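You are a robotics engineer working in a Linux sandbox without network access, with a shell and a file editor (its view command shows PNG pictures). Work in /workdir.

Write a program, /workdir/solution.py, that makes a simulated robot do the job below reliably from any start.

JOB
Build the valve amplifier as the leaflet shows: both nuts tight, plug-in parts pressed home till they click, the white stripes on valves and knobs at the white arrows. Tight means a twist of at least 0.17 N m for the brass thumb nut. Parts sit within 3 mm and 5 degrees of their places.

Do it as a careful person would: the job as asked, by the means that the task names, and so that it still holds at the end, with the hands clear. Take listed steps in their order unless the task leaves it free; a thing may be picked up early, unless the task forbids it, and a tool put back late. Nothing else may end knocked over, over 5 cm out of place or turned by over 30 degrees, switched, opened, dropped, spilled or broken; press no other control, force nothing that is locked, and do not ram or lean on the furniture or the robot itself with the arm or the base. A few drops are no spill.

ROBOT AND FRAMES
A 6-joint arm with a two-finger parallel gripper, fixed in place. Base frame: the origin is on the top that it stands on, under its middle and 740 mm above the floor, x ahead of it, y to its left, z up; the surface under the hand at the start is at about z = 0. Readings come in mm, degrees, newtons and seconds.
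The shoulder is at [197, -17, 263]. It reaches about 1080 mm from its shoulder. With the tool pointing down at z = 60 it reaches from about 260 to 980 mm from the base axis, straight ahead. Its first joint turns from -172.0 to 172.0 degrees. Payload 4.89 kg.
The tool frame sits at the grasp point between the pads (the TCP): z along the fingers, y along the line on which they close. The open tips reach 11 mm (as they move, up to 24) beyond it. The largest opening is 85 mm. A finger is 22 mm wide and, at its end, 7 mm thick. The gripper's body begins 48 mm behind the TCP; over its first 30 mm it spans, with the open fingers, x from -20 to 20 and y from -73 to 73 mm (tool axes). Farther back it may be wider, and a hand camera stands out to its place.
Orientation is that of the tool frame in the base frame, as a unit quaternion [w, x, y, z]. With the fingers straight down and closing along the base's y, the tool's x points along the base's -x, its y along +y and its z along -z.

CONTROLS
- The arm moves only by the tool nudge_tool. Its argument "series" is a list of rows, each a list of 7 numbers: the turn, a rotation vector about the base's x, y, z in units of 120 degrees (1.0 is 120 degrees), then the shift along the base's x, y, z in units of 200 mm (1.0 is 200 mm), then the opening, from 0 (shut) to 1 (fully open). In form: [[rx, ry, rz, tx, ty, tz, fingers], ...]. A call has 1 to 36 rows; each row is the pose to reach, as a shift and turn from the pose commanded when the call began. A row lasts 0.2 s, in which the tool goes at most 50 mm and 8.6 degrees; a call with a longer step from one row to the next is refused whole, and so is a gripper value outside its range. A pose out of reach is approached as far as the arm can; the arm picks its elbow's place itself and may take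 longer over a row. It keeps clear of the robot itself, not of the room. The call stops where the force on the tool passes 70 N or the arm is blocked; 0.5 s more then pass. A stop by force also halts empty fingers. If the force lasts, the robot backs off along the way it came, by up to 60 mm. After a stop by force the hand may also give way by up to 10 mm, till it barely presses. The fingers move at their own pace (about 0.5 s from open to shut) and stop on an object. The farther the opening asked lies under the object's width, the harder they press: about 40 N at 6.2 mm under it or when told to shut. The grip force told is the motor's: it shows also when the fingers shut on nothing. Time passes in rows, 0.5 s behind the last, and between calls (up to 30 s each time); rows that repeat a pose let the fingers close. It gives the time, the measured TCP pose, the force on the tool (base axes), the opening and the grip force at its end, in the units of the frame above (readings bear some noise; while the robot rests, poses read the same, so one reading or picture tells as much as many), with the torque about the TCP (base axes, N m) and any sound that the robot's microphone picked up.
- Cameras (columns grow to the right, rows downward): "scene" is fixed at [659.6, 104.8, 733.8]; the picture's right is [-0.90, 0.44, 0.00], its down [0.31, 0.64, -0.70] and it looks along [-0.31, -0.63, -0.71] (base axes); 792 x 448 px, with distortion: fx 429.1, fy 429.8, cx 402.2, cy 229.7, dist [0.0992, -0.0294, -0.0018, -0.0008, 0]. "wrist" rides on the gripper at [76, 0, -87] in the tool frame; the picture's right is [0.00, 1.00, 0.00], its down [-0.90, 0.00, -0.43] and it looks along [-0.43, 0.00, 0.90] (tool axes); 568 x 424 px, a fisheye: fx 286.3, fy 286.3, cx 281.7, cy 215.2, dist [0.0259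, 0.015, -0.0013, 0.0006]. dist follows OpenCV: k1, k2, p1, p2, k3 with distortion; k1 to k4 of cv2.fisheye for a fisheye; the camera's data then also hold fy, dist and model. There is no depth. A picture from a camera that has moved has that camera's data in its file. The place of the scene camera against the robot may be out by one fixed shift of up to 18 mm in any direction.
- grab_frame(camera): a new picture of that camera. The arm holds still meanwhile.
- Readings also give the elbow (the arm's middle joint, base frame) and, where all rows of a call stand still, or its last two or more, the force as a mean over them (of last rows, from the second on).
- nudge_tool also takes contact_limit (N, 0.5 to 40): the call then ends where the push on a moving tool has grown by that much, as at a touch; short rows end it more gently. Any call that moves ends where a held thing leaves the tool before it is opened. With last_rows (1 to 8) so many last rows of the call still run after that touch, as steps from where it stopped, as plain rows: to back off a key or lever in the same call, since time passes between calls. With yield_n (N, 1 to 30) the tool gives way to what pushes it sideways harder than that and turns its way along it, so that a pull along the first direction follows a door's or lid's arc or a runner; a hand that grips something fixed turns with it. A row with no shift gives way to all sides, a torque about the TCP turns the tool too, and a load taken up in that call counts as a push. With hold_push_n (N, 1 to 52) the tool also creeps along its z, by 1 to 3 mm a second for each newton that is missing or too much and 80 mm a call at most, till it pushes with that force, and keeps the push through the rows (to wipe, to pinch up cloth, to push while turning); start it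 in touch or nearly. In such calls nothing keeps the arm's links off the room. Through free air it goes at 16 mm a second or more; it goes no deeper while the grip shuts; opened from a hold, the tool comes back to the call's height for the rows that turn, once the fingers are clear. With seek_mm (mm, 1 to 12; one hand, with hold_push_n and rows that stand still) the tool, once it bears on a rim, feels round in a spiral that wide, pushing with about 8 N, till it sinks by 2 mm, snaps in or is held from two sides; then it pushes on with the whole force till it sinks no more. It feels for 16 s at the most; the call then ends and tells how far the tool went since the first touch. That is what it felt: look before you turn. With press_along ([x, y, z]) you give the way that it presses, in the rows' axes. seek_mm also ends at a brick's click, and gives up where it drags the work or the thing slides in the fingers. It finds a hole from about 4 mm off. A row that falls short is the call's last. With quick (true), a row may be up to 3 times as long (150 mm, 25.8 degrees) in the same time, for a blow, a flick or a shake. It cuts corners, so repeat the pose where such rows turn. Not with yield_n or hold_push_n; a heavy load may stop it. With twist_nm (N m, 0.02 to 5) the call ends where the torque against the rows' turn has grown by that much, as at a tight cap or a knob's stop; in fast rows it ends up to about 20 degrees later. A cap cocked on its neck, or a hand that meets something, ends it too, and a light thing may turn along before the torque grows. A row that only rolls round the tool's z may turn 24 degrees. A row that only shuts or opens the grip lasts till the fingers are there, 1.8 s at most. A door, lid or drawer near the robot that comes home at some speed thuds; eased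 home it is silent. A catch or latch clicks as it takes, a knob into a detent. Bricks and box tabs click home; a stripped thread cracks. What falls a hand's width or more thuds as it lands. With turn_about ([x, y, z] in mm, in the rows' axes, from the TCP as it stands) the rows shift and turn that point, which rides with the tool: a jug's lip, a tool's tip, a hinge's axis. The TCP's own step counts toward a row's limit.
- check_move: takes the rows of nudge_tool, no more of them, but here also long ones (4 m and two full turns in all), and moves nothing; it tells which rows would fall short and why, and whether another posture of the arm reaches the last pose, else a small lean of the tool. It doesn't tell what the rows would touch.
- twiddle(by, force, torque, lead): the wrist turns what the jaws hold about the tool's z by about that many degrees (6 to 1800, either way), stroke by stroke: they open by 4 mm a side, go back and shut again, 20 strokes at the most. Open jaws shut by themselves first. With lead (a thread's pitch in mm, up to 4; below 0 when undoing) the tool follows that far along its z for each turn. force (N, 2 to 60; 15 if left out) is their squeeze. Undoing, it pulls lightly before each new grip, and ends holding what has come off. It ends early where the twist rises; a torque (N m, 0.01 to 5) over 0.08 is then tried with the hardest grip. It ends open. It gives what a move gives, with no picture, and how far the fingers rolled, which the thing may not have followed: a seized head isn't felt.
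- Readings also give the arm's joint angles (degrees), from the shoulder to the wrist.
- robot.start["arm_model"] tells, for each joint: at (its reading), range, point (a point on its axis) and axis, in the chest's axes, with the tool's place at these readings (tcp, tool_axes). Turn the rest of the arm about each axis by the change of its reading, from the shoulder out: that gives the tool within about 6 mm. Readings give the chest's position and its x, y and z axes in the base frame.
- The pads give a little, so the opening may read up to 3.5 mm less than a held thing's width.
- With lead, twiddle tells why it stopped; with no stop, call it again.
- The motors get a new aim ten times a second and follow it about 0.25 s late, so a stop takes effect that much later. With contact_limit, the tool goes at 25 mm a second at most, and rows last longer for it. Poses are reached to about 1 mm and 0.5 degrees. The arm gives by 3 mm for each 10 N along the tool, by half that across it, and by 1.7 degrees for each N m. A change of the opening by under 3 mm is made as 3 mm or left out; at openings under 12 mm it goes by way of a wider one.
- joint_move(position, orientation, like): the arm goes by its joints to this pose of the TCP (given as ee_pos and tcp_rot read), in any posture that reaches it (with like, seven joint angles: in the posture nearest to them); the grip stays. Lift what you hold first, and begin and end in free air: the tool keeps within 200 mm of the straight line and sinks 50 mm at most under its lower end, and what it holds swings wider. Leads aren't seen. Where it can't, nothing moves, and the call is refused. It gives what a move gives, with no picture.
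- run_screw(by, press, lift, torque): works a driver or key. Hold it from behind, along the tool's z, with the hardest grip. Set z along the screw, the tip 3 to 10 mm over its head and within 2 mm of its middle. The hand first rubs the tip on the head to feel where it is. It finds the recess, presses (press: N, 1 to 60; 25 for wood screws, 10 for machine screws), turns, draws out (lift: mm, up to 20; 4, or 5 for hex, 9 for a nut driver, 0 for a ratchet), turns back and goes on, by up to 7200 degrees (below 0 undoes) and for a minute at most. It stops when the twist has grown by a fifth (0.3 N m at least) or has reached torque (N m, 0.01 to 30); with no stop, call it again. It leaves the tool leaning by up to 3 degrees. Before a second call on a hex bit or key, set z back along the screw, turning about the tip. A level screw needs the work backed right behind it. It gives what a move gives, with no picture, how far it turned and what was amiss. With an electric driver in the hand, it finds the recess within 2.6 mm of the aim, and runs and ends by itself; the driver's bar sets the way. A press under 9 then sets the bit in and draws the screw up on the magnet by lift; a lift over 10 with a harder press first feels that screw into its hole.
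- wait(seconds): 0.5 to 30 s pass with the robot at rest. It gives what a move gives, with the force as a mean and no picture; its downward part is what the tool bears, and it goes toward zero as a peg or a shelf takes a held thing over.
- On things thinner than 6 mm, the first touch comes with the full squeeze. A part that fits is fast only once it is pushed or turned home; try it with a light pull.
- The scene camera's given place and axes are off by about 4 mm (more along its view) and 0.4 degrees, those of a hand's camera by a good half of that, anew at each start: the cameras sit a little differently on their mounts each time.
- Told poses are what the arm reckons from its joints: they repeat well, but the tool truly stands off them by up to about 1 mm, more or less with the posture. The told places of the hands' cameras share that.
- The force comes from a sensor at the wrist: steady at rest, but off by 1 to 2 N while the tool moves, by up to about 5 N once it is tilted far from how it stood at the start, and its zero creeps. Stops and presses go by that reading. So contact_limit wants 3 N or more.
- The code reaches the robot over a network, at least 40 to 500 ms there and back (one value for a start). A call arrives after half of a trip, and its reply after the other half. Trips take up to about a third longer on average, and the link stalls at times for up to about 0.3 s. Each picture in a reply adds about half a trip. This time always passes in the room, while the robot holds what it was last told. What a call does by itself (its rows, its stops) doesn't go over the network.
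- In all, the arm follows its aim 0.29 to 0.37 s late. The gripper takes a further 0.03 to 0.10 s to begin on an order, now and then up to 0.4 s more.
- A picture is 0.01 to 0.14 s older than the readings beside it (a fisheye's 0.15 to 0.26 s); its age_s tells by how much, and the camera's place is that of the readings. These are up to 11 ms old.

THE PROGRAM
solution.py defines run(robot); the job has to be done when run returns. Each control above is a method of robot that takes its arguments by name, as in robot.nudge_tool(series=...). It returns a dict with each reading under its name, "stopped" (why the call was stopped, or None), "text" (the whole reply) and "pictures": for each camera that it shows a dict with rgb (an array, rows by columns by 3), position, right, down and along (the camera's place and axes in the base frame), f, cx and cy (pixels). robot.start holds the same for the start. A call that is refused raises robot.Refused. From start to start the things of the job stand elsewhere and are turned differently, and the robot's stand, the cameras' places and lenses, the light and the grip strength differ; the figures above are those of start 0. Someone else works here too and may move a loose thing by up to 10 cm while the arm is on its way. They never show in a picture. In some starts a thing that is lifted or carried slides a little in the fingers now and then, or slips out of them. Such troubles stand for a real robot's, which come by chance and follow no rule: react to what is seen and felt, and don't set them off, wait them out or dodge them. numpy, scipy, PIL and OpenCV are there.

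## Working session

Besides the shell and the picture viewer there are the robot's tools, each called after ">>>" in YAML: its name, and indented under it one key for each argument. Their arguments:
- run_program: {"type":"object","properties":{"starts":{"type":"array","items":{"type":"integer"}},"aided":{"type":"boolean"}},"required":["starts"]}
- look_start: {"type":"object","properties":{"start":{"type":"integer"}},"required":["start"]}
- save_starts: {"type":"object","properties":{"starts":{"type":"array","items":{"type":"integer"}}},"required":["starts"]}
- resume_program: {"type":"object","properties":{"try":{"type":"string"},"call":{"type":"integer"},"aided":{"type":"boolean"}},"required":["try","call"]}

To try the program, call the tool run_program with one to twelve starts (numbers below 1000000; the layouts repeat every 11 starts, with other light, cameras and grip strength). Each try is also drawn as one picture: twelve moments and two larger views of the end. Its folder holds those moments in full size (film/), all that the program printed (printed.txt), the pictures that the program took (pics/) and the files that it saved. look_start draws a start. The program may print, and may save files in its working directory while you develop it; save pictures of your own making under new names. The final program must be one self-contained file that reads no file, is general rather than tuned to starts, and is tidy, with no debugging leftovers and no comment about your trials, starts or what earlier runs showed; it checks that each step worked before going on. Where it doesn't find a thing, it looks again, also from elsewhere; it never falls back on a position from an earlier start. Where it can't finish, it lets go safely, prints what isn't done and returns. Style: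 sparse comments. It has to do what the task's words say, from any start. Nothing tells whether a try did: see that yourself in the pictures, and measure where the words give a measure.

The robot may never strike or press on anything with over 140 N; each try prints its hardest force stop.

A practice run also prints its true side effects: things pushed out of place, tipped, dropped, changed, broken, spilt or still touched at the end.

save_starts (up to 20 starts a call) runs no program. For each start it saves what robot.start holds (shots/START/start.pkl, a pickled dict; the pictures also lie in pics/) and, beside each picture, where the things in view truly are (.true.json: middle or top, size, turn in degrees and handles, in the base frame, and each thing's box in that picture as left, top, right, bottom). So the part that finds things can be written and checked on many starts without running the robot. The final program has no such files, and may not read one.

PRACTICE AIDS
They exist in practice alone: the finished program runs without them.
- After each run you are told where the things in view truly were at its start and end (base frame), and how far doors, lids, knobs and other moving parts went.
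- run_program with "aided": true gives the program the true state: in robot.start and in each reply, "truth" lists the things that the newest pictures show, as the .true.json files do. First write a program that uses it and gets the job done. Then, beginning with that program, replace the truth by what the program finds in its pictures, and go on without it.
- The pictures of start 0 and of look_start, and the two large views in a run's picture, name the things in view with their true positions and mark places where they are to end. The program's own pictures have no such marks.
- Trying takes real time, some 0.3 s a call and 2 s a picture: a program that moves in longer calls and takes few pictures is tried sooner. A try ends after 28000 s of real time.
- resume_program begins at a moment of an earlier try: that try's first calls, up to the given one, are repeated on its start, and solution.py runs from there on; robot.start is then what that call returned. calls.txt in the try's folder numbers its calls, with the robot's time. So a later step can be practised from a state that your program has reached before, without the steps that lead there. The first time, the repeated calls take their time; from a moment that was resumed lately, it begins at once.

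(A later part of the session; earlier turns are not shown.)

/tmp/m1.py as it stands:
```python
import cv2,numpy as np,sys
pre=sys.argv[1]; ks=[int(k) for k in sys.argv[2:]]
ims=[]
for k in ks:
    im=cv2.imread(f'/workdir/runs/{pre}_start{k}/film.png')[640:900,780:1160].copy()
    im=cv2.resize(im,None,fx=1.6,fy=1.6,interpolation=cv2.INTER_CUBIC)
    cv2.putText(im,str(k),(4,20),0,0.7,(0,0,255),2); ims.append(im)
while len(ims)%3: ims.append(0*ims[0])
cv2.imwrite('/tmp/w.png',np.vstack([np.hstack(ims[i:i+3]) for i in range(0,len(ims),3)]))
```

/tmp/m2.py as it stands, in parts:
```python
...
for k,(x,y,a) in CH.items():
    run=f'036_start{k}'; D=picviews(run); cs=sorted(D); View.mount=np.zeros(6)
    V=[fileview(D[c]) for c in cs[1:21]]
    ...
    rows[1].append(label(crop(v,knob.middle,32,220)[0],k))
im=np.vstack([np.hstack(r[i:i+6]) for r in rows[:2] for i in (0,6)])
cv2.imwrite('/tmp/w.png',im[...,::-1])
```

>>> run_program:
  starts: [77000,77001,77002,77003,77004,77005,77006,77007,77008,77009,77010]

```text
start 77000: the program ran to its end; ended at 1506 s after 686 calls; force stops 0; side effects: none; picture: runs/043_start77000/film.png
truly, at the start (base frame, mm): amplifier chassis middle [371.0, -625.0, 52.0], turned -177.0 degrees; ring transformer middle [190.0, -965.0, 14.0], turned -25.0 degrees; clamp plate middle [140.0, -522.0, 6.0], turned -172.0 degrees; ring transformer middle [89.0, -858.0, 14.0], turned -10.0 degrees; clamp plate middle [112.0, -644.0, 6.0], turned -136.0 degrees; red damper ring middle [493.0, -166.0, 6.0], turned -84.0 degrees; red damper ring middle [221.0, -481.0, 6.0], turned 99.0 degrees; brass thumb nut middle [429.0, -784.0, 7.0], turned -50.0 degrees; brass thumb nut middle [238.0, -785.0, 7.0], turned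 -158.0 degrees; power valve middle [297.0, -472.0, 46.0], turned 20.0 degrees; driver valve middle [255.0, -374.0, 29.0], turned 103.0 degrees; blue capacitor middle [367.0, -868.0, 23.0], turned -78.0 degrees; black knob middle [351.0, -237.0, 9.0], turned 80.0 degrees; power valve middle [209.0, -422.0, 46.0], turned -73.0 degrees; driver valve middle [255.0, -265.0, 42.0], turned 90.0 degrees; blue capacitor middle [219.0, -876.0, 23.0], turned -107.0 degrees
truly, at the end (base frame, mm): amplifier chassis middle [371.0, -625.0, 52.0], turned -177.0 degrees; ring transformer middle [479.0, -671.0, 72.0], turned 19.0 degrees; clamp plate middle [479.0, -670.0, 92.0], turned -162.0 degrees; ring transformer middle [270.0, -683.0, 72.0], turned 23.0 degrees; clamp plate middle [269.0, -683.0, 92.0], turned -131.0 degrees; red damper ring middle [408.0, -563.0, 73.0], turned -108.0 degrees; red damper ring middle [328.0, -567.0, 73.0], turned 116.0 degrees; brass thumb nut middle [269.0, -683.0, 104.0], turned 134.0 degrees; brass thumb nut middle [479.0, -671.0, 104.0], turned 47.0 degrees; power valve middle [299.0, -621.0, 105.0], turned -178.0 degrees; driver valve middle [328.0, -567.0, 89.0], turned 107.0 degrees; blue capacitor middle [332.0, -687.0, 81.0], turned -45.0 degrees; black knob middle [253.0, -573.0, 70.0], turned -179.0 degrees; power valve middle [443.0, -613.0, 105.0], turned -176.0 degrees; driver valve middle [408.0, -563.0, 89.0], turned 93.0 degrees; blue capacitor middle [418.0, -683.0, 81.0], turned -44.0 degrees
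Trying again: the clamp plate slipped out.

start 77001: the program ran to its end; ended at 1480 s after 665 calls; force stops 0; side effects: none; picture: runs/043_start77001/film.png
truly, at the start (base frame, mm): amplifier chassis middle [285.0, -550.0, 52.0], turned 90.0 degrees; ring transformer middle [562.0, -703.0, 14.0], turned 51.0 degrees; clamp plate middle [506.0, -573.0, 6.0], turned 48.0 degrees; ring transformer middle [308.0, -912.0, 14.0], turned 147.0 degrees; clamp plate middle [225.0, -905.0, 6.0], turned 90.0 degrees; red damper ring middle [439.0, -263.0, 6.0], turned 149.0 degrees; red damper ring middle [365.0, -157.0, 6.0], turned -92.0 degrees; brass thumb nut middle [413.0, -630.0, 7.0], turned -6.0 degrees; brass thumb nut middle [372.0, -840.0, 7.0], turned 49.0 degrees; power valve middle [132.0, -257.0, 46.0], turned -15.0 degrees; driver valve middle [307.0, -327.0, 42.0], turned 89.0 degrees; blue capacitor middle [457.0, -752.0, 23.0], turned 161.0 degrees; black knob middle [543.0, -297.0, 9.0], turned -134.0 degrees; power valve middle [240.0, -257.0, 52.0], turned 89.0 degrees; driver valve middle [348.0, -254.0, 29.0], turned 29.0 degrees; blue capacitor middle [168.0, -785.0, 23.0], turned -125.0 degrees
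truly, at the end (base frame, mm): amplifier chassis middle [285.0, -550.0, 52.0], turned 90.0 degrees; ring transformer middle [232.0, -445.0, 72.0], turned 22.0 degrees; clamp plate middle [232.0, -655.0, 92.0], turned 19.0 degrees; ring transformer middle [232.0, -655.0, 72.0], turned 147.0 degrees; clamp plate middle [232.0, -445.0, 92.0], turned 89.0 degrees; red damper ring middle [345.0, -510.0, 73.0], turned 179.0 degrees; red damper ring middle [345.0, -590.0, 73.0], turned -107.0 degrees; brass thumb nut middle [233.0, -445.0, 104.0], turned 102.0 degrees; brass thumb nut middle [233.0, -655.0, 104.0], turned -130.0 degrees; power valve middle [293.0, -622.0, 105.0], turned 90.0 degrees; driver valve middle [345.0, -510.0, 89.0], turned 134.0 degrees; blue capacitor middle [224.0, -593.0, 81.0], turned 145.0 degrees; black knob middle [343.0, -435.0, 70.0], turned 90.0 degrees; power valve middle [293.0, -478.0, 105.0], turned 90.0 degrees; driver valve middle [345.0, -590.0, 89.0], turned 74.0 degrees; blue capacitor middle [225.0, -507.0, 82.0], turned -125.0 degrees

start 77002: the program ran to its end; ended at 1713 s after 747 calls; force stops 0; side effects: none; picture: runs/043_start77002/film.png
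truly, at the start (base frame, mm): amplifier chassis middle [548.0, 317.0, 52.0], turned 176.0 degrees; ring transformer middle [938.0, 165.0, 14.0], turned 171.0 degrees; clamp plate middle [453.0, 478.0, 6.0], turned -9.0 degrees; ring transformer middle [572.0, 149.0, 14.0], turned -79.0 degrees; clamp plate middle [1051.0, 278.0, 6.0], turned -148.0 degrees; red damper ring middle [441.0, 125.0, 6.0], turned 144.0 degrees; red damper ring middle [359.0, 517.0, 6.0], turned -161.0 degrees; brass thumb nut middle [693.0, 483.0, 7.0], turned 163.0 degrees; brass thumb nut middle [834.0, 318.0, 7.0], turned 155.0 degrees; power valve middle [334.0, 268.0, 52.0], turned 178.0 degrees; driver valve middle [337.0, 395.0, 10.0], turned 179.0 degrees; blue capacitor middle [891.0, 332.0, 23.0], turned 84.0 degrees; black knob middle [137.0, 360.0, 9.0], turned -81.0 degrees; power valve middle [347.0, 116.0, 46.0], turned 78.0 degrees; driver valve middle [266.0, 338.0, 42.0], turned 178.0 degrees; blue capacitor middle [684.0, 163.0, 23.0], turned 113.0 degrees
truly, at the end (base frame, mm): amplifier chassis middle [548.0, 317.0, 52.0], turned 176.0 degrees; ring transformer middle [649.0, 258.0, 72.0], turned 167.0 degrees; clamp plate middle [440.0, 272.0, 91.0], turned -27.0 degrees; ring transformer middle [440.0, 272.0, 72.0], turned -83.0 degrees; clamp plate middle [649.0, 258.0, 91.0], turned 147.0 degrees; red damper ring middle [593.0, 374.0, 73.0], turned -145.0 degrees; red damper ring middle [512.0, 379.0, 73.0], turned -150.0 degrees; brass thumb nut middle [649.0, 257.0, 104.0], turned -21.0 degrees; brass thumb nut middle [440.0, 272.0, 104.0], turned -4.0 degrees; power valve middle [477.0, 330.0, 105.0], turned 176.0 degrees; driver valve middle [592.0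, 374.0, 89.0], turned 11.0 degrees; blue capacitor middle [587.0, 254.0, 81.0], turned 80.0 degrees; black knob middle [667.0, 367.0, 70.0], turned 178.0 degrees; power valve middle [621.0, 320.0, 105.0], turned 176.0 degrees; driver valve middle [512.0, 379.0, 89.0], turned -169.0 degrees; blue capacitor middle [501.0, 260.0, 81.0], turned 124.0 degrees

start 77003: the program ran to its end; ended at 1858 s after 857 calls; force stops 0; side effects: none; picture: runs/043_start77003/film.png
truly, at the start (base frame, mm): amplifier chassis middle [302.0, -440.0, 52.0], turned -4.0 degrees; ring transformer middle [286.0, -992.0, 14.0], turned -159.0 degrees; clamp plate middle [199.0, -595.0, 6.0], turned -110.0 degrees; ring transformer middle [-23.0, -824.0, 14.0], turned -17.0 degrees; clamp plate middle [123.0, -768.0, 6.0], turned 157.0 degrees; red damper ring middle [57.0, -495.0, 6.0], turned 116.0 degrees; red damper ring middle [302.0, -217.0, 6.0], turned -170.0 degrees; brass thumb nut middle [293.0, -579.0, 7.0], turned 68.0 degrees; brass thumb nut middle [322.0, -635.0, 7.0], turned -67.0 degrees; power valve middle [1.0, -274.0, 15.0], turned -174.0 degrees; driver valve middle [243.0, -249.0, 29.0], turned -173.0 degrees; blue capacitor middle [276.0, -695.0, 23.0], turned 167.0 degrees; black knob middle [455.0, -244.0, 9.0], turned 133.0 degrees; power valve middle [126.0, -266.0, 35.0], turned 175.0 degrees; driver valve middle [205.0, -215.0, 42.0], turned 90.0 degrees; blue capacitor middle [51.0, -626.0, 23.0], turned -128.0 degrees
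truly, at the end (base frame, mm): amplifier chassis middle [302.0, -439.0, 52.0], turned -4.0 degrees; ring transformer middle [202.0, -379.0, 72.0], turned 168.0 degrees; clamp plate middle [411.0, -394.0, 91.0], turned -84.0 degrees; ring transformer middle [410.0, -394.0, 72.0], turned 25.0 degrees; clamp plate middle [201.0, -379.0, 91.0], turned 43.0 degrees; red damper ring middle [259.0, -495.0, 73.0], turned 75.0 degrees; red damper ring middle [338.0, -501.0, 73.0], turned 173.0 degrees; brass thumb nut middle [411.0, -394.0, 104.0], turned -103.0 degrees; brass thumb nut middle [201.0, -379.0, 104.0], turned 115.0 degrees; power valve middle [230.0, -442.0, 105.0], turned -5.0 degrees; driver valve middle [338.0, -501.0, 89.0], turned -178.0 degrees; blue capacitor middle [350.0, -382.0, 81.0], turned -151.0 degrees; black knob middle [413.0, -505.0, 70.0], turned -4.0 degrees; power valve middle [373.0, -452.0, 105.0], turned -4.0 degrees; driver valve middle [258.0, -496.0, 89.0], turned 101.0 degrees; blue capacitor middle [264.0, -376.0, 81.0], turned -58.0 degrees
Trying again: the arm fell short (stopped in row 8: the held thing left the tool; the commanded pose is now the measured one).
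Trying again: the damper ring has been moved.

start 77004: the program ran to its end; ended at 1686 s after 771 calls; force stops 0; side effects: none; picture: runs/043_start77004/film.png
truly, at the start (base frame, mm): amplifier chassis middle [349.0, -532.0, 52.0], turned -162.0 degrees; ring transformer middle [199.0, -735.0, 14.0], turned -24.0 degrees; clamp plate middle [117.0, -826.0, 6.0], turned -93.0 degrees; ring transformer middle [43.0, -767.0, 14.0], turned -171.0 degrees; clamp plate middle [76.0, -941.0, 6.0], turned 28.0 degrees; red damper ring middle [40.0, -556.0, 6.0], turned 36.0 degrees; red damper ring middle [279.0, -355.0, 6.0], turned -102.0 degrees; brass thumb nut middle [344.0, -716.0, 7.0], turned 18.0 degrees; brass thumb nut middle [288.0, -733.0, 7.0], turned -178.0 degrees; power valve middle [60.0, -293.0, 46.0], turned 180.0 degrees; driver valve middle [205.0, -335.0, 42.0], turned 90.0 degrees; blue capacitor middle [335.0, -845.0, 23.0], turned 144.0 degrees; black knob middle [401.0, -244.0, 9.0], turned 159.0 degrees; power valve middle [137.0, -265.0, 52.0], turned 90.0 degrees; driver valve middle [205.0, -265.0, 42.0], turned 90.0 degrees; blue capacitor middle [191.0, -857.0, 23.0], turned -176.0 degrees
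truly, at the end (base frame, mm): amplifier chassis middle [349.0, -532.0, 52.0], turned -162.0 degrees; ring transformer middle [266.0, -613.0, 72.0], turned -51.0 degrees; clamp plate middle [265.0, -613.0, 91.0], turned -88.0 degrees; ring transformer middle [466.0, -550.0, 72.0], turned -167.0 degrees; clamp plate middle [465.0, -549.0, 91.0], turned 45.0 degrees; red damper ring middle [369.0, -463.0, 73.0], turned 72.0 degrees; red damper ring middle [293.0, -487.0, 73.0], turned -100.0 degrees; brass thumb nut middle [265.0, -614.0, 104.0], turned -166.0 degrees; brass thumb nut middle [465.0, -549.0, 104.0], turned 35.0 degrees; power valve middle [415.0, -502.0, 105.0], turned -162.0 degrees; driver valve middle [293.0, -487.0, 89.0], turned 108.0 degrees; blue capacitor middle [327.0, -602.0, 81.0], turned -169.0 degrees; black knob middle [222.0, -512.0, 70.0], turned -163.0 degrees; power valve middle [278.0, -546.0, 105.0], turned -163.0 degrees; driver valve middle [369.0, -463.0, 89.0], turned -177.0 degrees; blue capacitor middle [409.0, -576.0, 81.0], turned 157.0 degrees

start 77005: the program ran to its end; ended at 1725 s after 765 calls; force stops 0; side effects: none; picture: runs/043_start77005/film.png
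truly, at the start (base frame, mm): amplifier chassis middle [300.0, -553.0, 52.0], turned 86.0 degrees; ring transformer middle [117.0, -908.0, 14.0], turned -146.0 degrees; clamp plate middle [305.0, -787.0, 6.0], turned 7.0 degrees; ring transformer middle [227.0, -980.0, 14.0], turned -13.0 degrees; clamp plate middle [223.0, -884.0, 6.0], turned -64.0 degrees; red damper ring middle [378.0, -793.0, 6.0], turned -53.0 degrees; red damper ring middle [128.0, -291.0, 6.0], turned -8.0 degrees; brass thumb nut middle [446.0, -796.0, 7.0], turned -96.0 degrees; brass thumb nut middle [304.0, -963.0, 7.0], turned -164.0 degrees; power valve middle [237.0, -335.0, 52.0], turned 90.0 degrees; driver valve middle [305.0, -335.0, 42.0], turned 90.0 degrees; blue capacitor middle [469.0, -617.0, 23.0], turned 139.0 degrees; black knob middle [475.0, -354.0, 9.0], turned 42.0 degrees; power valve middle [237.0, -265.0, 52.0], turned 90.0 degrees; driver valve middle [358.0, -295.0, 29.0], turned 21.0 degrees; blue capacitor middle [215.0, -818.0, 23.0], turned -106.0 degrees
truly, at the end (base frame, mm): amplifier chassis middle [300.0, -552.0, 52.0], turned 86.0 degrees; ring transformer middle [255.0, -444.0, 72.0], turned -139.0 degrees; clamp plate middle [255.0, -443.0, 92.0], turned 10.0 degrees; ring transformer middle [241.0, -653.0, 72.0], turned -18.0 degrees; clamp plate middle [241.0, -653.0, 92.0], turned -53.0 degrees; red damper ring middle [363.0, -516.0, 73.0], turned 3.0 degrees; red damper ring middle [356.0, -596.0, 73.0], turned 50.0 degrees; brass thumb nut middle [255.0, -444.0, 104.0], turned 95.0 degrees; brass thumb nut middle [240.0, -653.0, 104.0], turned 29.0 degrees; power valve middle [313.0, -481.0, 105.0], turned 86.0 degrees; driver valve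 middle [362.0, -517.0, 89.0], turned 131.0 degrees; blue capacitor middle [243.0, -505.0, 81.0], turned 119.0 degrees; black knob middle [366.0, -442.0, 70.0], turned 87.0 degrees; power valve middle [303.0, -625.0, 105.0], turned 85.0 degrees; driver valve middle [357.0, -596.0, 89.0], turned 61.0 degrees; blue capacitor middle [237.0, -591.0, 81.0], turned -92.0 degrees
Trying again: the ring transformer slipped out.

start 77006: the program ran to its end; ended at 1642 s after 742 calls; force stops 0; side effects: none; picture: runs/043_start77006/film.png
truly, at the start (base frame, mm): amplifier chassis middle [244.0, -558.0, 52.0], turned 91.0 degrees; ring transformer middle [219.0, -786.0, 14.0], turned 160.0 degrees; clamp plate middle [98.0, -947.0, 6.0], turned -151.0 degrees; ring transformer middle [124.0, -771.0, 14.0], turned 138.0 degrees; clamp plate middle [458.0, -892.0, 6.0], turned 69.0 degrees; red damper ring middle [320.0, -118.0, 6.0], turned 139.0 degrees; red damper ring middle [200.0, -130.0, 6.0], turned 91.0 degrees; brass thumb nut middle [500.0, -712.0, 7.0], turned 38.0 degrees; brass thumb nut middle [318.0, -861.0, 7.0], turned 39.0 degrees; power valve middle [146.0, -342.0, 52.0], turned 85.0 degrees; driver valve middle [279.0, -324.0, 10.0], turned 92.0 degrees; blue capacitor middle [383.0, -606.0, 23.0], turned 24.0 degrees; black knob middle [360.0, -308.0, 9.0], turned 118.0 degrees; power valve middle [152.0, -272.0, 52.0], turned 85.0 degrees; driver valve middle [220.0, -277.0, 42.0], turned 85.0 degrees; blue capacitor middle [206.0, -925.0, 23.0], turned -153.0 degrees
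truly, at the end (base frame, mm): amplifier chassis middle [244.0, -557.0, 52.0], turned 91.0 degrees; ring transformer middle [190.0, -454.0, 72.0], turned 156.0 degrees; clamp plate middle [190.0, -453.0, 92.0], turned -145.0 degrees; ring transformer middle [194.0, -663.0, 72.0], turned 139.0 degrees; clamp plate middle [194.0, -663.0, 92.0], turned 54.0 degrees; red damper ring middle [304.0, -597.0, 73.0], turned 169.0 degrees; red damper ring middle [303.0, -516.0, 73.0], turned 122.0 degrees; brass thumb nut middle [194.0, -663.0, 104.0], turned -141.0 degrees; brass thumb nut middle [190.0, -453.0, 104.0], turned -140.0 degrees; power valve middle [251.0, -485.0, 105.0], turned 91.0 degrees; driver valve middle [304.0, -596.0, 89.0], turned 16.0 degrees; blue capacitor middle [183.0, -515.0, 81.0], turned -5.0 degrees; black knob middle [300.0, -441.0, 70.0], turned 91.0 degrees; power valve middle [253.0, -629.0, 105.0], turned 90.0 degrees; driver valve middle [303.0, -516.0, 89.0], turned 131.0 degrees; blue capacitor middle [185.0, -601.0, 81.0], turned -152.0 degrees

start 77007: the program ran to its end; ended at 1627 s after 738 calls; force stops 0; side effects: none; picture: runs/043_start77007/film.png
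truly, at the start (base frame, mm): amplifier chassis middle [628.0, 142.0, 52.0], turned 124.0 degrees; ring transformer middle [331.0, 150.0, 14.0], turned -92.0 degrees; clamp plate middle [342.0, -25.0, 6.0], turned -138.0 degrees; ring transformer middle [470.0, -107.0, 14.0], turned -99.0 degrees; clamp plate middle [381.0, -198.0, 6.0], turned -131.0 degrees; red damper ring middle [493.0, 330.0, 6.0], turned -169.0 degrees; red damper ring middle [979.0, 215.0, 6.0], turned 19.0 degrees; brass thumb nut middle [472.0, -11.0, 7.0], turned -21.0 degrees; brass thumb nut middle [380.0, 40.0, 7.0], turned -83.0 degrees; power valve middle [638.0, 373.0, 52.0], turned 45.0 degrees; driver valve middle [686.0, 325.0, 42.0], turned 45.0 degrees; blue capacitor middle [384.0, -89.0, 23.0], turned 48.0 degrees; black knob middle [872.0, 279.0, 9.0], turned 45.0 degrees; power valve middle [687.0, 423.0, 52.0], turned 45.0 degrees; driver valve middle [736.0, 319.0, 29.0], turned 35.0 degrees; blue capacitor middle [478.0, 51.0, 23.0], turned -143.0 degrees
truly, at the end (base frame, mm): amplifier chassis middle [626.0, 142.0, 52.0], turned 124.0 degrees; ring transformer middle [525.0, 199.0, 72.0], turned -118.0 degrees; clamp plate middle [525.0, 200.0, 92.0], turned -103.0 degrees; ring transformer middle [643.0, 25.0, 72.0], turned -64.0 degrees; clamp plate middle [642.0, 25.0, 92.0], turned -99.0 degrees; red damper ring middle [654.0, 209.0, 73.0], turned -180.0 degrees; red damper ring middle [699.0, 143.0, 73.0], turned 39.0 degrees; brass thumb nut middle [524.0, 199.0, 104.0], turned -161.0 degrees; brass thumb nut middle [642.0, 26.0, 104.0], turned 108.0 degrees; power valve middle [593.0, 206.0, 105.0], turned 124.0 degrees; driver valve middle [654.0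, 208.0, 89.0], turned 34.0 degrees; blue capacitor middle [601.0, 72.0, 81.0], turned 82.0 degrees; black knob middle [610.0, 269.0, 70.0], turned 124.0 degrees; power valve middle [673.0, 87.0, 105.0], turned 124.0 degrees; driver valve middle [699.0, 142.0, 89.0], turned 38.0 degrees; blue capacitor middle [553.0, 144.0, 81.0], turned -154.0 degrees

start 77008: the program ran to its end; ended at 1844 s after 848 calls; force stops 0; side effects: none; picture: runs/043_start77008/film.png
truly, at the start (base frame, mm): amplifier chassis middle [412.0, -522.0, 52.0], turned 176.0 degrees; ring transformer middle [175.0, -726.0, 14.0], turned -34.0 degrees; clamp plate middle [156.0, -535.0, 6.0], turned 180.0 degrees; ring transformer middle [511.0, -752.0, 14.0], turned -177.0 degrees; clamp plate middle [307.0, -734.0, 6.0], turned 142.0 degrees; red damper ring middle [503.0, -258.0, 6.0], turned 79.0 degrees; red damper ring middle [373.0, -353.0, 6.0], turned -49.0 degrees; brass thumb nut middle [343.0, -667.0, 7.0], turned 52.0 degrees; brass thumb nut middle [423.0, -719.0, 7.0], turned 176.0 degrees; power valve middle [72.0, -258.0, 15.0], turned 95.0 degrees; driver valve middle [341.0, -378.0, 29.0], turned -152.0 degrees; blue capacitor middle [199.0, -972.0, 23.0], turned -159.0 degrees; black knob middle [411.0, -246.0, 9.0], turned 114.0 degrees; power valve middle [182.0, -203.0, 52.0], turned 85.0 degrees; driver valve middle [250.0, -209.0, 42.0], turned 85.0 degrees; blue capacitor middle [312.0, -864.0, 23.0], turned 158.0 degrees
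truly, at the end (base frame, mm): amplifier chassis middle [412.0, -522.0, 52.0], turned 176.0 degrees; ring transformer middle [513.0, -581.0, 72.0], turned 8.0 degrees; clamp plate middle [513.0, -581.0, 92.0], turned -155.0 degrees; ring transformer middle [304.0, -565.0, 72.0], turned -162.0 degrees; clamp plate middle [304.0, -565.0, 92.0], turned 146.0 degrees; red damper ring middle [457.0, -465.0, 73.0], turned 46.0 degrees; red damper ring middle [377.0, -460.0, 73.0], turned -69.0 degrees; brass thumb nut middle [513.0, -582.0, 104.0], turned -89.0 degrees; brass thumb nut middle [304.0, -566.0, 104.0], turned 15.0 degrees; power valve middle [485.0, -519.0, 105.0], turned 175.0 degrees; driver valve middle [377.0, -459.0, 89.0], turned -155.0 degrees; blue capacitor middle [450.0, -585.0, 81.0], turned -118.0 degrees; black knob middle [302.0, -455.0, 70.0], turned 174.0 degrees; power valve middle [341.0, -508.0, 105.0], turned 175.0 degrees; driver valve middle [457.0, -465.0, 89.0], turned -139.0 degrees; blue capacitor middle [365.0, -578.0, 81.0], turned -176.0 degrees
Trying again: the thumb nut has been moved.
Trying again: the arm fell short (stopped in row 5: the held thing left the tool; the commanded pose is now the measured one).

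start 77009: the program ran to its end; ended at 1783 s after 799 calls; force stops 0; side effects: none; picture: runs/043_start77009/film.png
truly, at the start (base frame, mm): amplifier chassis middle [425.0, -501.0, 52.0], turned 5.0 degrees; ring transformer middle [295.0, -905.0, 14.0], turned -171.0 degrees; clamp plate middle [369.0, -707.0, 6.0], turned -14.0 degrees; ring transformer middle [222.0, -710.0, 14.0], turned -150.0 degrees; clamp plate middle [211.0, -613.0, 6.0], turned 129.0 degrees; red damper ring middle [417.0, -166.0, 6.0], turned -135.0 degrees; red damper ring middle [434.0, -331.0, 6.0], turned 21.0 degrees; brass thumb nut middle [341.0, -821.0, 7.0], turned 132.0 degrees; brass thumb nut middle [506.0, -803.0, 7.0], turned -125.0 degrees; power valve middle [164.0, -389.0, 46.0], turned 22.0 degrees; driver valve middle [367.0, -330.0, 29.0], turned -112.0 degrees; blue capacitor middle [307.0, -668.0, 23.0], turned -66.0 degrees; black knob middle [489.0, -300.0, 9.0], turned 47.0 degrees; power valve middle [265.0, -270.0, 52.0], turned 88.0 degrees; driver valve middle [393.0, -250.0, 10.0], turned -93.0 degrees; blue capacitor middle [425.0, -816.0, 23.0], turned -167.0 degrees
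truly, at the end (base frame, mm): amplifier chassis middle [425.0, -500.0, 52.0], turned 5.0 degrees; ring transformer middle [316.0, -457.0, 72.0], turned -151.0 degrees; clamp plate middle [316.0, -457.0, 92.0], turned -10.0 degrees; ring transformer middle [525.0, -440.0, 72.0], turned -115.0 degrees; clamp plate middle [525.0, -439.0, 92.0], turned 171.0 degrees; red damper ring middle [390.0, -563.0, 73.0], turned -160.0 degrees; red damper ring middle [470.0, -557.0, 73.0], turned 10.0 degrees; brass thumb nut middle [525.0, -439.0, 104.0], turned -12.0 degrees; brass thumb nut middle [315.0, -457.0, 104.0], turned 80.0 degrees; power valve middle [354.0, -514.0, 105.0], turned 5.0 degrees; driver valve middle [470.0, -556.0, 89.0], turned -121.0 degrees; blue capacitor middle [463.0, -436.0, 81.0], turned -31.0 degrees; black knob middle [544.0, -548.0, 70.0], turned 5.0 degrees; power valve middle [497.0, -502.0, 105.0], turned 4.0 degrees; driver valve middle [390.0, -563.0, 89.0], turned -147.0 degrees; blue capacitor middle [377.0, -444.0, 82.0], turned -116.0 degrees

start 77010: the program ran to its end; ended at 1638 s after 727 calls; force stops 0; side effects: none; picture: runs/043_start77010/film.png
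truly, at the start (base frame, mm): amplifier chassis middle [284.0, -520.0, 52.0], turned -176.0 degrees; ring transformer middle [393.0, -699.0, 14.0], turned -1.0 degrees; clamp plate middle [231.0, -861.0, 6.0], turned 122.0 degrees; ring transformer middle [183.0, -694.0, 14.0], turned 106.0 degrees; clamp plate middle [210.0, -970.0, 6.0], turned 13.0 degrees; red damper ring middle [430.0, -214.0, 6.0], turned 178.0 degrees; red damper ring middle [381.0, -293.0, 6.0], turned -107.0 degrees; brass thumb nut middle [517.0, -680.0, 7.0], turned -73.0 degrees; brass thumb nut middle [426.0, -901.0, 7.0], turned 34.0 degrees; power valve middle [215.0, -395.0, 37.0], turned 42.0 degrees; driver valve middle [304.0, -334.0, 42.0], turned 90.0 degrees; blue capacitor middle [269.0, -697.0, 23.0], turned 134.0 degrees; black knob middle [453.0, -356.0, 9.0], turned 109.0 degrees; power valve middle [101.0, -359.0, 46.0], turned -77.0 degrees; driver valve middle [303.0, -264.0, 42.0], turned 90.0 degrees; blue capacitor middle [491.0, -744.0, 23.0], turned -80.0 degrees
truly, at the end (base frame, mm): amplifier chassis middle [284.0, -519.0, 52.0], turned -176.0 degrees; ring transformer middle [182.0, -578.0, 72.0], turned 18.0 degrees; clamp plate middle [182.0, -578.0, 92.0], turned 126.0 degrees; ring transformer middle [391.0, -563.0, 72.0], turned 155.0 degrees; clamp plate middle [392.0, -564.0, 92.0], turned 31.0 degrees; red damper ring middle [320.0, -457.0, 73.0], turned 152.0 degrees; red damper ring middle [239.0, -463.0, 73.0], turned -133.0 degrees; brass thumb nut middle [182.0, -578.0, 104.0], turned 96.0 degrees; brass thumb nut middle [392.0, -564.0, 104.0], turned -143.0 degrees; power valve middle [355.0, -506.0, 105.0], turned -177.0 degrees;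 driver valve middle [240.0, -462.0, 89.0], turned 78.0 degrees; blue capacitor middle [245.0, -582.0, 81.0], turned -177.0 degrees; black knob middle [165.0, -469.0, 70.0], turned -176.0 degrees; power valve middle [211.0, -516.0, 105.0], turned -176.0 degrees; driver valve middle [320.0, -457.0, 89.0], turned 93.0 degrees; blue capacitor middle [331.0, -576.0, 81.0], turned -30.0 degrees
```

```bash
cd /workdir && python3 /tmp/m1.py 043 77000 77001 77002 77003 77004 77005 77006 77007 77008 77009 77010 && cp /tmp/w.png /tmp/w_end.png && for k in 77000 77001 77002 77003 77004 77005 77006 77007 77008 77009 77010; do echo "== $k"; cat runs/043_start$k/printed.txt; ls runs/043_start$k; done | head -120
```

```text
== 77000
Trying again: the clamp plate slipped out.
calls.txt
film
film.png
pics
printed.txt
solution.py
== 77001
calls.txt
film
film.png
pics
printed.txt
solution.py
== 77002
calls.txt
film
film.png
pics
printed.txt
solution.py
== 77003
Trying again: the arm fell short (stopped in row 8: the held thing left the tool; the commanded pose is now the measured one).
Trying again: the damper ring has been moved.
calls.txt
film
film.png
pics
printed.txt
solution.py
== 77004
calls.txt
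film
film.png
pics
printed.txt
solution.py
== 77005
Trying again: the ring transformer slipped out.
calls.txt
film
film.png
pics
printed.txt
solution.py
== 77006
calls.txt
film
film.png
pics
printed.txt
solution.py
== 77007
calls.txt
film
film.png
pics
printed.txt
solution.py
== 77008
Trying again: the thumb nut has been moved.
Trying again: the arm fell short (stopped in row 5: the held thing left the tool; the commanded pose is now the measured one).
calls.txt
film
film.png
pics
printed.txt
solution.py
== 77009
calls.txt
film
film.png
pics
printed.txt
solution.py
== 77010
calls.txt
film
film.png
pics
printed.txt
solution.py
```

View /tmp/w_end.png

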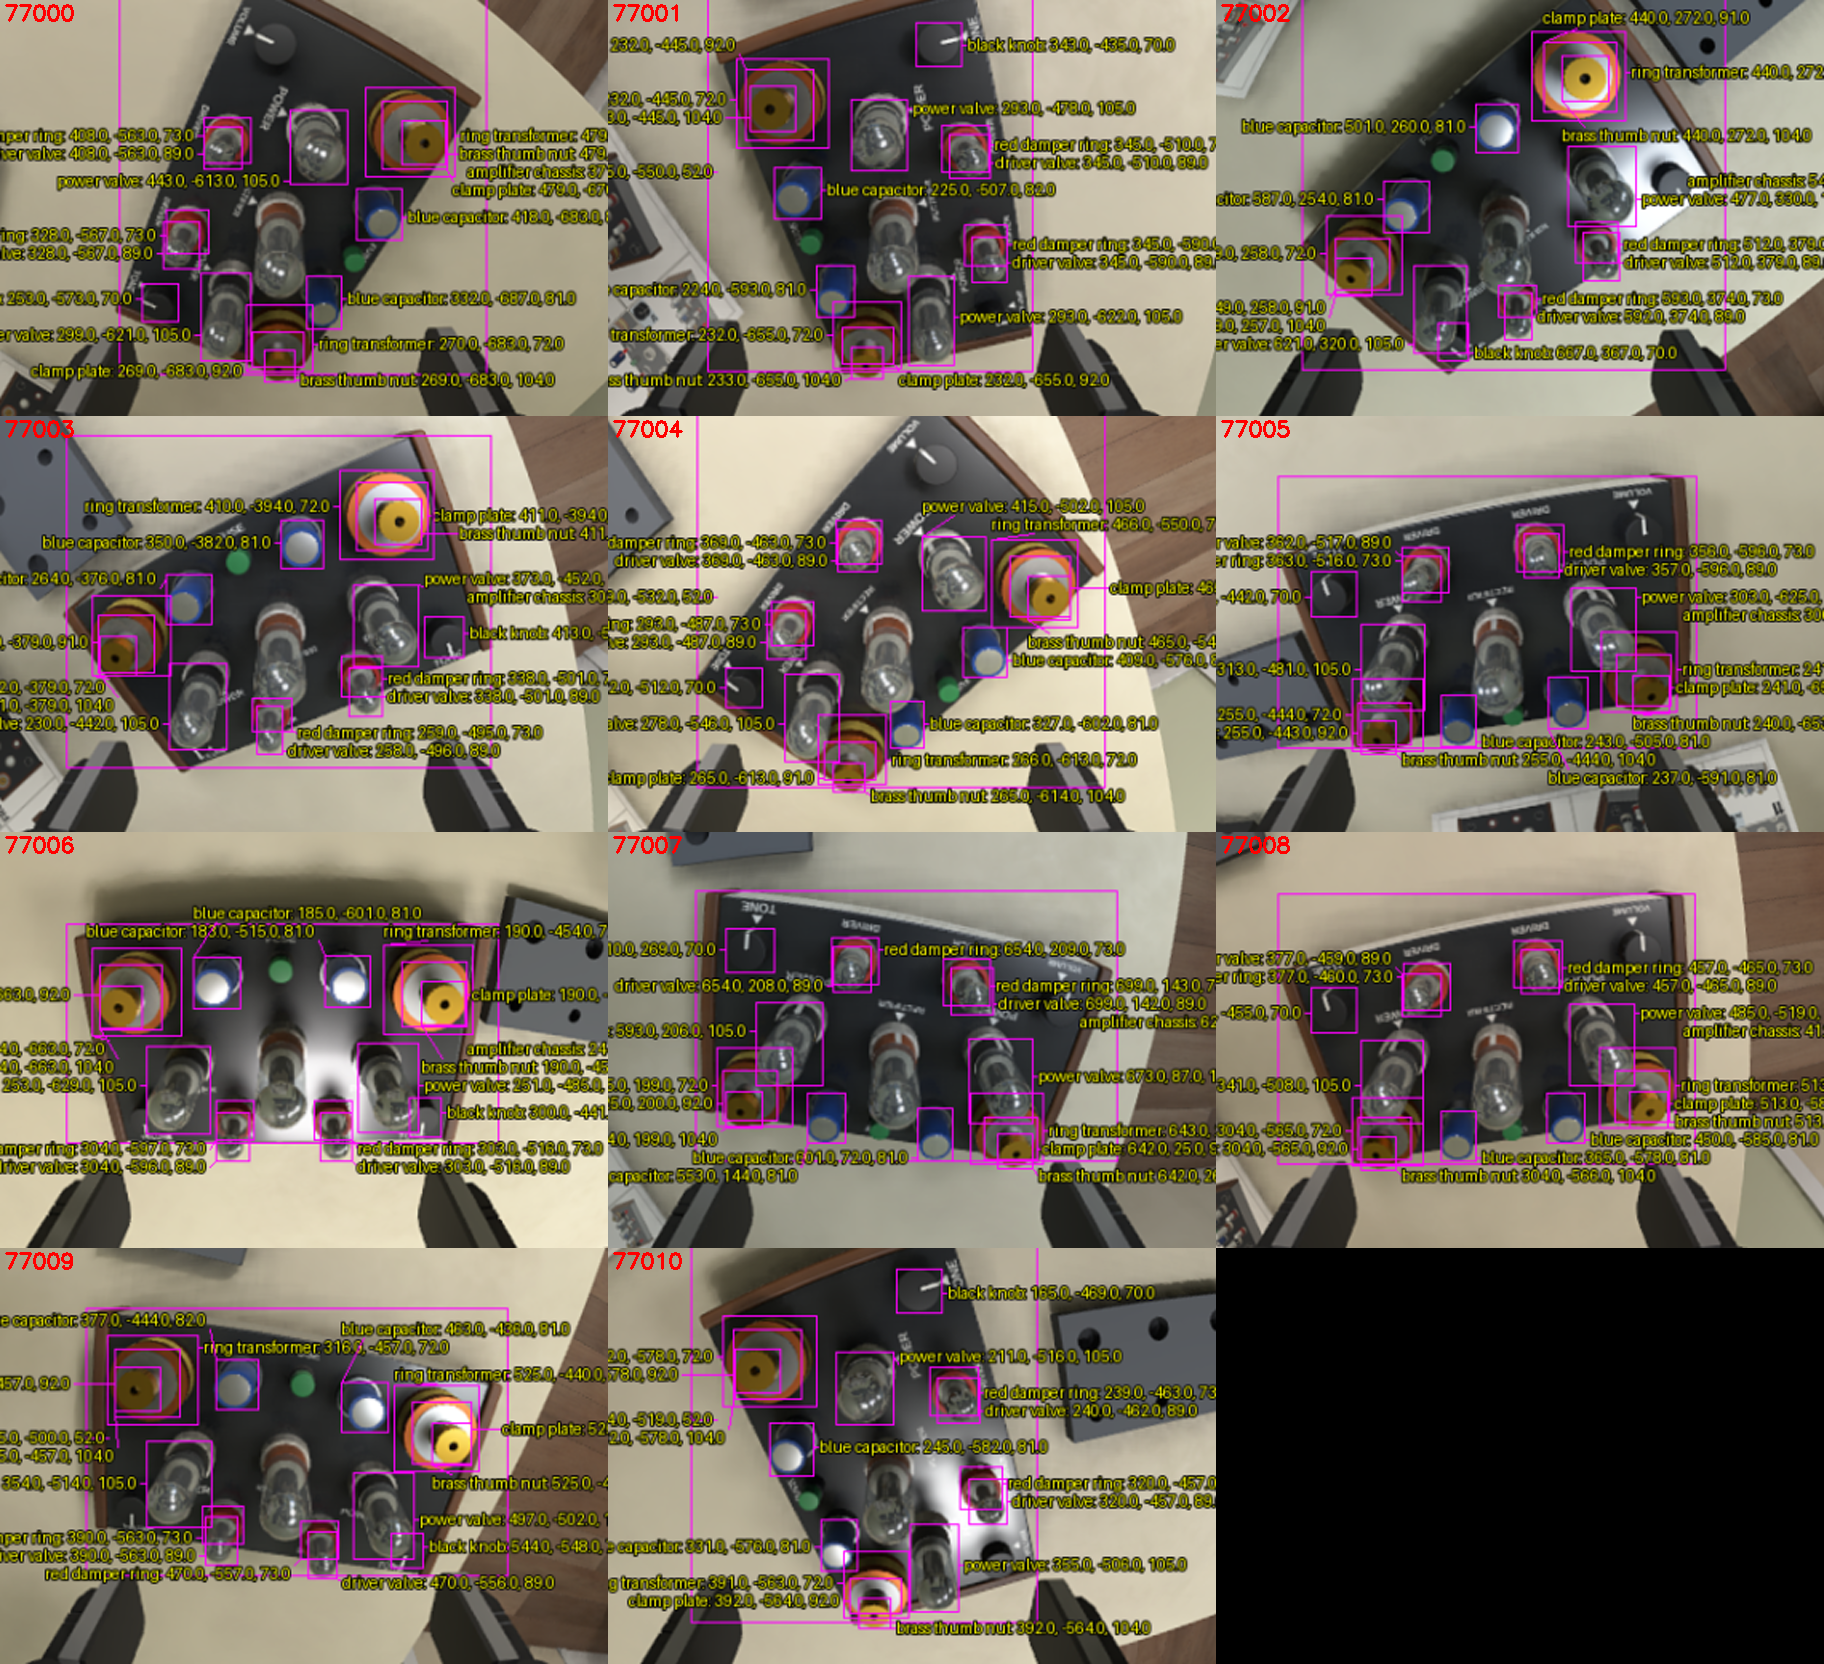

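```bash
cd /workdir && sed -e 's/^CH=.*/CH={77000:(371,-625,-177),77001:(285,-550,90),77002:(548,317,176),77003:(302,-439,-4),77004:(349,-532,-162),77005:(300,-552,86),77006:(244,-557,91),77007:(626,142,124),77008:(412,-522,176),77009:(425,-500,5),77010:(284,-519,-176)}/' -e "s/036_start/043_start/" -e 's/^im=np.vstack/for r in rows[:2]: r.append(np.zeros((220,220,3),np.uint8))\nim=np.vstack/' /tmp/m2.py > /tmp/m3.py && timeout 550 python3 /tmp/m3.py; cmp solution.py dev/final_d.py && echo same
```

```text
77000 chassis 0.3 rect [1.0, 2.8] knob2 -0.6 0.94 [0.3 0.8 0.1]
77001 chassis -0.0 rect [-0.2, -0.2] knob2 -0.4 0.85 [-0.1 -0.  -0.3]
77002 chassis -0.0 rect [0.4, 0.3, -0.2, -0.2] knob2 -1.0 0.66 [-0.3 -0.5 -0.1]
77003 chassis -0.0 rect [] knob2 0.2 1.12 [0.1 1.3 0.1]
77004 chassis -0.2 rect [3.8, -2.6, 3.1] knob2 -0.0 1.23 [ 0.1  0.5 -0.1]
77005 chassis 0.0 rect [2.1] knob2 -0.5 1.38 [-0.4  0.3  0. ]
77006 chassis 0.1 rect [0.3, 0.2, 0.8, 0.2] knob2 0.2 0.74 [ 0.2 -0.1  0.1]
77007 chassis 0.3 rect [0.4] knob2 0.7 1.38 [-1.   0.4 -0.1]
77008 chassis -0.1 rect [-1.8] knob2 -0.2 1.31 [-0.1 -0.2 -0.1]
77009 chassis -0.1 rect [] knob2 -0.9 0.95 [-0.3  1.  -0.3]
77010 chassis -0.2 rect [-1.1, 0.9, -4.6, -2.6] knob2 0.4 0.55 [ 0.8  0.1 -0.1]
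same
```

```bash
cd /workdir && head -5 runs/043_start77003/calls.txt | cut -c1-300; for k in 77000 77003 77005 77008; do echo "== $k"; grep -n -i -E "left the tool|thud|crack" runs/043_start$k/calls.txt | cut -c1-260; done; echo; for k in 77000 77001 77002 77003 77004 77005 77006 77007 77008 77009 77010; do echo "$k clicks $(grep -c -i click runs/043_start$k/calls.txt) thuds $(grep -c -i thud runs/043_start$k/calls.txt)"; done
```

```text
1 1.1 s nudge_tool
2 1.3 s grab_frame
3 5.3 s nudge_tool
4 5.5 s grab_frame
5 8.2 s nudge_tool
== 77000
== 77003
== 77005
== 77008

77000 clicks 0 thuds 0
77001 clicks 0 thuds 0
77002 clicks 0 thuds 0
77003 clicks 0 thuds 0
77004 clicks 0 thuds 0
77005 clicks 0 thuds 0
77006 clicks 0 thuds 0
77007 clicks 0 thuds 0
77008 clicks 0 thuds 0
77009 clicks 0 thuds 0
77010 clicks 0 thuds 0
```

View /tmp/w.png

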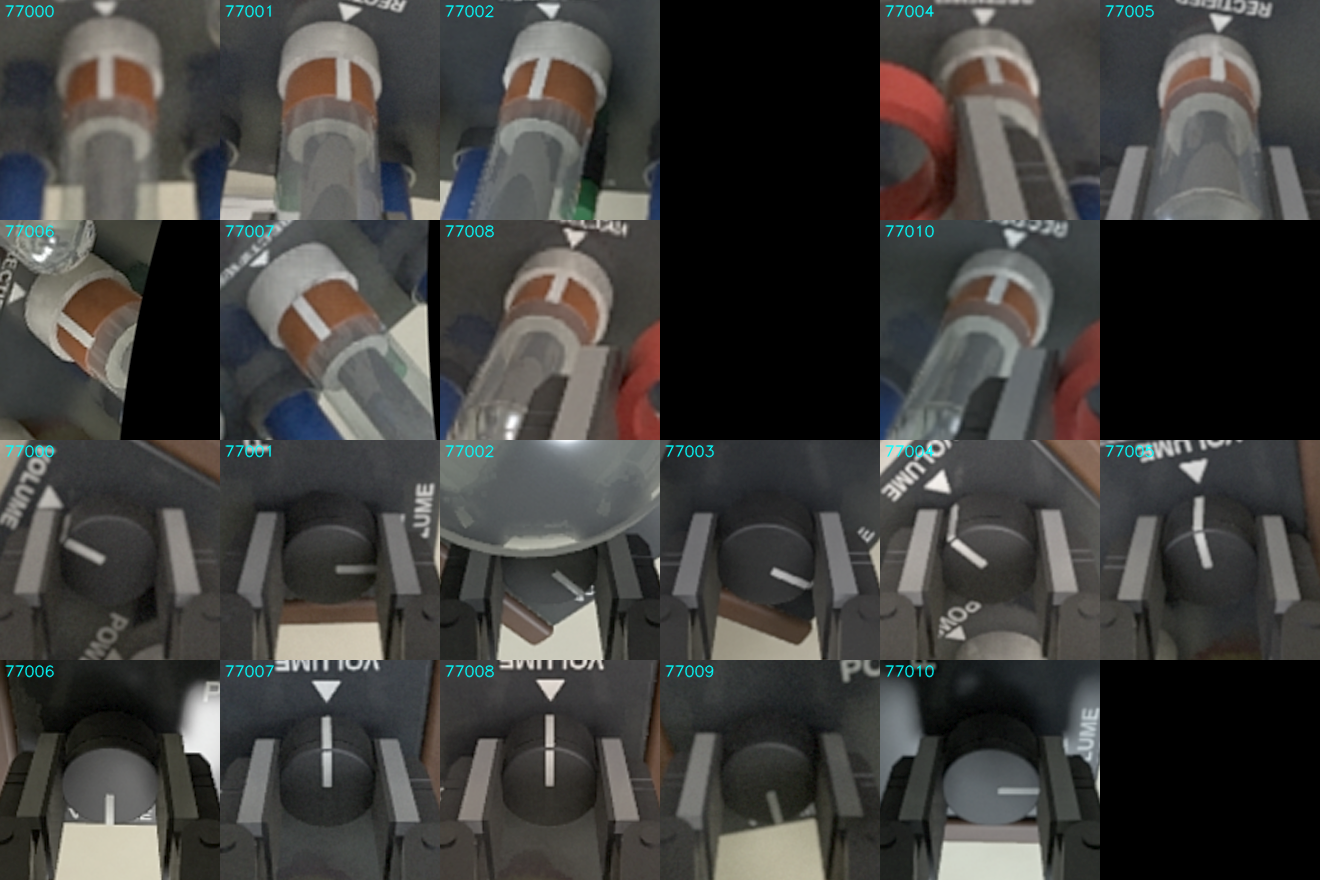

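```bash
cd /workdir && cat dev/lib.py | head -60; ls runs/043_start77003/pics | wc -l; ls runs/043_start77003/pics | head; grep -n "def " src/m_job.py src/l_*.py src/k_*.py 2>/dev/null | head -80
```

```text
import pickle,glob,json,sys,time,os
for f in sorted(glob.glob('/workdir/src/[a-y]_*.py')): exec(compile(open(f).read(),f,'exec'))
np.set_printoptions(suppress=True,linewidth=200,precision=2)
sys.path.insert(0,'/workdir/dev')
from mont import mont
def shot(k): return pickle.load(open(f'/workdir/shots/{k}/start.pkl','rb'))
def truth(k):
    T=[]
    for f in glob.glob(f'/workdir/shots/*/pics/*.true.json'):
        if int(f.split('/')[3])%11==k%11:
            for t in json.load(open(f))['things']:
                if not any(u['name']==t['name'] and norm(np.subtract(u['centre'],t['centre']))<8 for u in T): T.append(t)
    return T
def survey(k):
    f=sorted(glob.glob(f'/workdir/runs/01[01]_start{k}/survey.pkl'))[-1]; st,out=pickle.load(open(f,'rb'))
    T=[]
    for tr in [st['truth']]+[o[4] for o in out]:
        for t in tr:
            if not any(u['name']==t['name'] and norm(np.subtract(u['centre'],t['centre']))<8 for u in T): T.append(t)
    return st,[View(o[0],Frame(o[1],o[2]),o[3]) for o in out],T
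def oldview(run,n):
    d=pickle.load(open(f'/workdir/runs/{run}/{n}.pkl','rb'))
    return View(d['pictures']['wrist'],Frame(*d['ee']) if 'ee' in d else None,d.get('opening',85))
def crop(v,P,mm,size=260,gamma=0.7):
    P=np.array(P,float); w=unit(P-v.eye.p); a=unit(np.cross(v.eye.R[:,1],w)); b=np.cross(w,a); t=np.linspace(-mm,mm,size)
    m=v.project(P+t[None,:,None]*a+t[:,None,None]*b).astype(np.float32)
    im=(255*(cv2.remap(v.rgb,m,None,cv2.INTER_CUBIC)/255)**gamma).astype(np.uint8)
    def to(Q):
        d=unit(np.asarray(Q)-v.eye.p); q=v.eye.p+d*(dot(P-v.eye.p,w)/(d@w))[...,None]-P
        return (np.stack([q@a,q@b],-1)/mm+1)*(size-1)/2
    return im,to
KN={'ring t':TRANSFORMER,'clamp ':PLATE,'brass ':NUT,'fuse c':FUSE,'blue c':CAPACITOR,'rectif':RECTIFIER,'power ':POWER,'driver':DRIVER,'red da':RING,'black ':KNOB}
def chassis_of(k):
    p,R,m=pickle.load(open('/workdir/dev/chassis.pkl','rb'))[k]; View.mount=m; return Frame(p,R)
def unpack(t):
    rgb,p,R,K,dist,tp,tR,op=t
    return View(dict(rgb=rgb,position=p,right=R[:,0],down=R[:,1],along=R[:,2],f=K[0,0],fy=K[1,1],cx=K[0,2],cy=K[1,2],dist=dist,model='fisheye'),Frame(tp,tR),op)
def draw(v,p,mm=None,size=300,dots=True):
    k=p.kind; im,to=crop(v,p.middle,mm or np.hypot(k.length/2,k.radius)+4,size); fr,e,_=facing(k,p.foot[None],p.axis[None],v.eye.p); pts,_,sh=[c[0] for c in k.outline(e,48)]
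    if dots:
        for q in to(fr[0].world(pts[sh&~k.hidden(pts,e[0])])): cv2.circle(im,np.int32(q*8).tolist(),6,(255,0,255),-1,cv2.LINE_AA,3)
    return im
def runview(run,call):
    L=json.load(open(f'/workdir/runs/{run}/looks.json')); l=min(L,key=lambda l:abs(l['call']-call))
    fs=sorted(glob.glob(f'/workdir/runs/{run}/pics/*_wrist.png'),key=lambda f:int(os.path.basename(f).split('_')[0]))[1:]
    f=fs[L.index(l)]; j=json.load(open(f[:-4]+'.json')); j['rgb']=cv2.imread(f)[...,::-1].copy()
    p,q,o=l['last']; View.mount=np.array(l['mount'])
    v=View(j,Frame(p,Rotation.from_quat([*q[1:],q[0]]).as_matrix()),o); v.truth=l['truth']; v.file=f
    return v
def runsurvey(run,n=14):
    L=json.load(open(f'/workdir/runs/{run}/looks.json'))
    V=[runview(run,l['call']) for l in L[1:1+n]]; View.mount=np.array(L[n+1]['mount'])
    f=f'/workdir/runs/{run}/log.txt'; f=f if os.path.exists(f) else f'/workdir/runs/{run}/printed.txt'
    import re; line=[l for l in open(f) if re.search(r'#\d+ chassis \[',l)][0]; x=[float(t) for t in re.findall(r'-?\d+\.\d*',line.split('chassis')[1])]
    return Frame([x[0],x[1],0],turn(Z,x[3])),V
def picviews(run):
    """call number -> View for a run of the final build"""
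    calls=[int(l.split()[0]) for l in open(f'/workdir/runs/{run}/calls.txt') if 'grab_frame' in l]
    fs=sorted(glob.glob(f'/workdir/runs/{run}/pics/*_wrist.png'),key=lambda f:int(os.path.basename(f).split('_')[0]))[1:]
    return dict(zip(calls,fs))
352
000_scene.json
000_scene.png
000_wrist.json
000_wrist.png
002_wrist.json
002_wrist.png
005_wrist.json
005_wrist.png
007_wrist.json
007_wrist.png
src/m_job.py:9:    def __init__(self, robot):
src/m_job.py:15:    def obstacles(self):
src/m_job.py:18:    def survey(self, chassis, count, obstacles, earlier=()):
src/m_job.py:28:    def look_at(self, target, slant, distance, earlier=(), without=None, side=None):
src/m_job.py:39:    def sight(self, view, without=None):
src/m_job.py:44:    def get_bearings(self):
src/m_job.py:64:    def take_stock(self, views, kinds):
src/m_job.py:78:    def measure_chassis(self, overview=()):
src/m_job.py:91:    def hunt(self, kinds, near):
src/m_job.py:99:    def study(self, part):
src/m_job.py:123:    def sweep(self, kind):
src/m_job.py:131:    def locate(self, kind):
src/m_job.py:154:    def plan(self, part, seat, staged):
src/m_job.py:171:    def reach_for(self, part, grasp):
src/m_job.py:179:    def close_round(self, part):
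src/m_job.py:190:    def take_hold(self, part):
src/m_job.py:201:    def confirm(self, part):
src/m_job.py:216:    def pick(self, part, grasp):
src/m_job.py:228:    def draw_out(self, part):
src/m_job.py:255:    def grips(self):
src/m_job.py:258:    def check_hold(self):
src/m_job.py:262:    def tool_for(self, place):
src/m_job.py:270:    def carry(self, place, gap):
src/m_job.py:274:    def lower(self, place, gap):
src/m_job.py:285:    def let_go(self):
src/m_job.py:294:    def set_down(self, place):
src/m_job.py:303:    def sighted_chassis(self, view):
src/m_job.py:319:    def left(self, seat):
src/m_job.py:325:    def clicked(self):
src/m_job.py:328:    def insert(self, seat):
src/m_job.py:343:    def enter(self, seat):
src/m_job.py:362:    def is_home(self, seat):
src/m_job.py:365:    def press(self, seat):
src/m_job.py:377:    def press_in_line(self, seat, play=STRIPE_PLAY):
src/m_job.py:397:    def check_stripe(self, seat):
src/m_job.py:417:    def tighten(self, seat):
src/m_job.py:431:    def recover(self):
src/m_job.py:449:    def fit(self, kind, spot):
src/m_job.py:478:    def build(self):
src/m_job.py:484:    def stand_clear(self):
src/m_job.py:493:    def undone(self):
src/m_job.py:498:def run(robot):
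src/k_plan.py:6:def below(height):
src/k_plan.py:10:def around(obstacles, point, reach=330):
src/k_plan.py:15:def load_balls(held):
src/k_plan.py:23:def lifted(tool, height, load=None):
src/k_plan.py:30:def survey_poses(chassis, count, obstacles, done):
src/k_plan.py:36:    def sees(eyes):
src/k_plan.py:54:def viewpoint(arm, obstacles, target, slant, distance, earlier=(), side=None):
src/k_plan.py:85:    def __init__(self, kind, width, gap, rows):
src/k_plan.py:93:    def __getitem__(self, i):
src/k_plan.py:97:def holds(kind, radius, pitch, tilt):
src/k_plan.py:102:    def inside(points, half, deepest):
src/k_plan.py:119:def loose_grasps(part, radius, gap, ways):
src/k_plan.py:139:def approach(tool, grasp, skyline):
src/k_plan.py:145:def effort(arm, tools, grasps, obstacles, skyline):
src/k_plan.py:160:def plan_direct(arm, bench, part, seat):
src/k_plan.py:182:def free_spots(bench, part):
src/k_plan.py:196:def plan_aside(arm, bench, part, grasp, spots):
src/k_plan.py:219:def ways_down(part):
src/k_plan.py:232:def plan_staging(arm, bench, part, ways):
src/k_plan.py:250:def rough_holds(part, lump):
src/k_plan.py:265:def plan_drawing(arm, bench, part):
```

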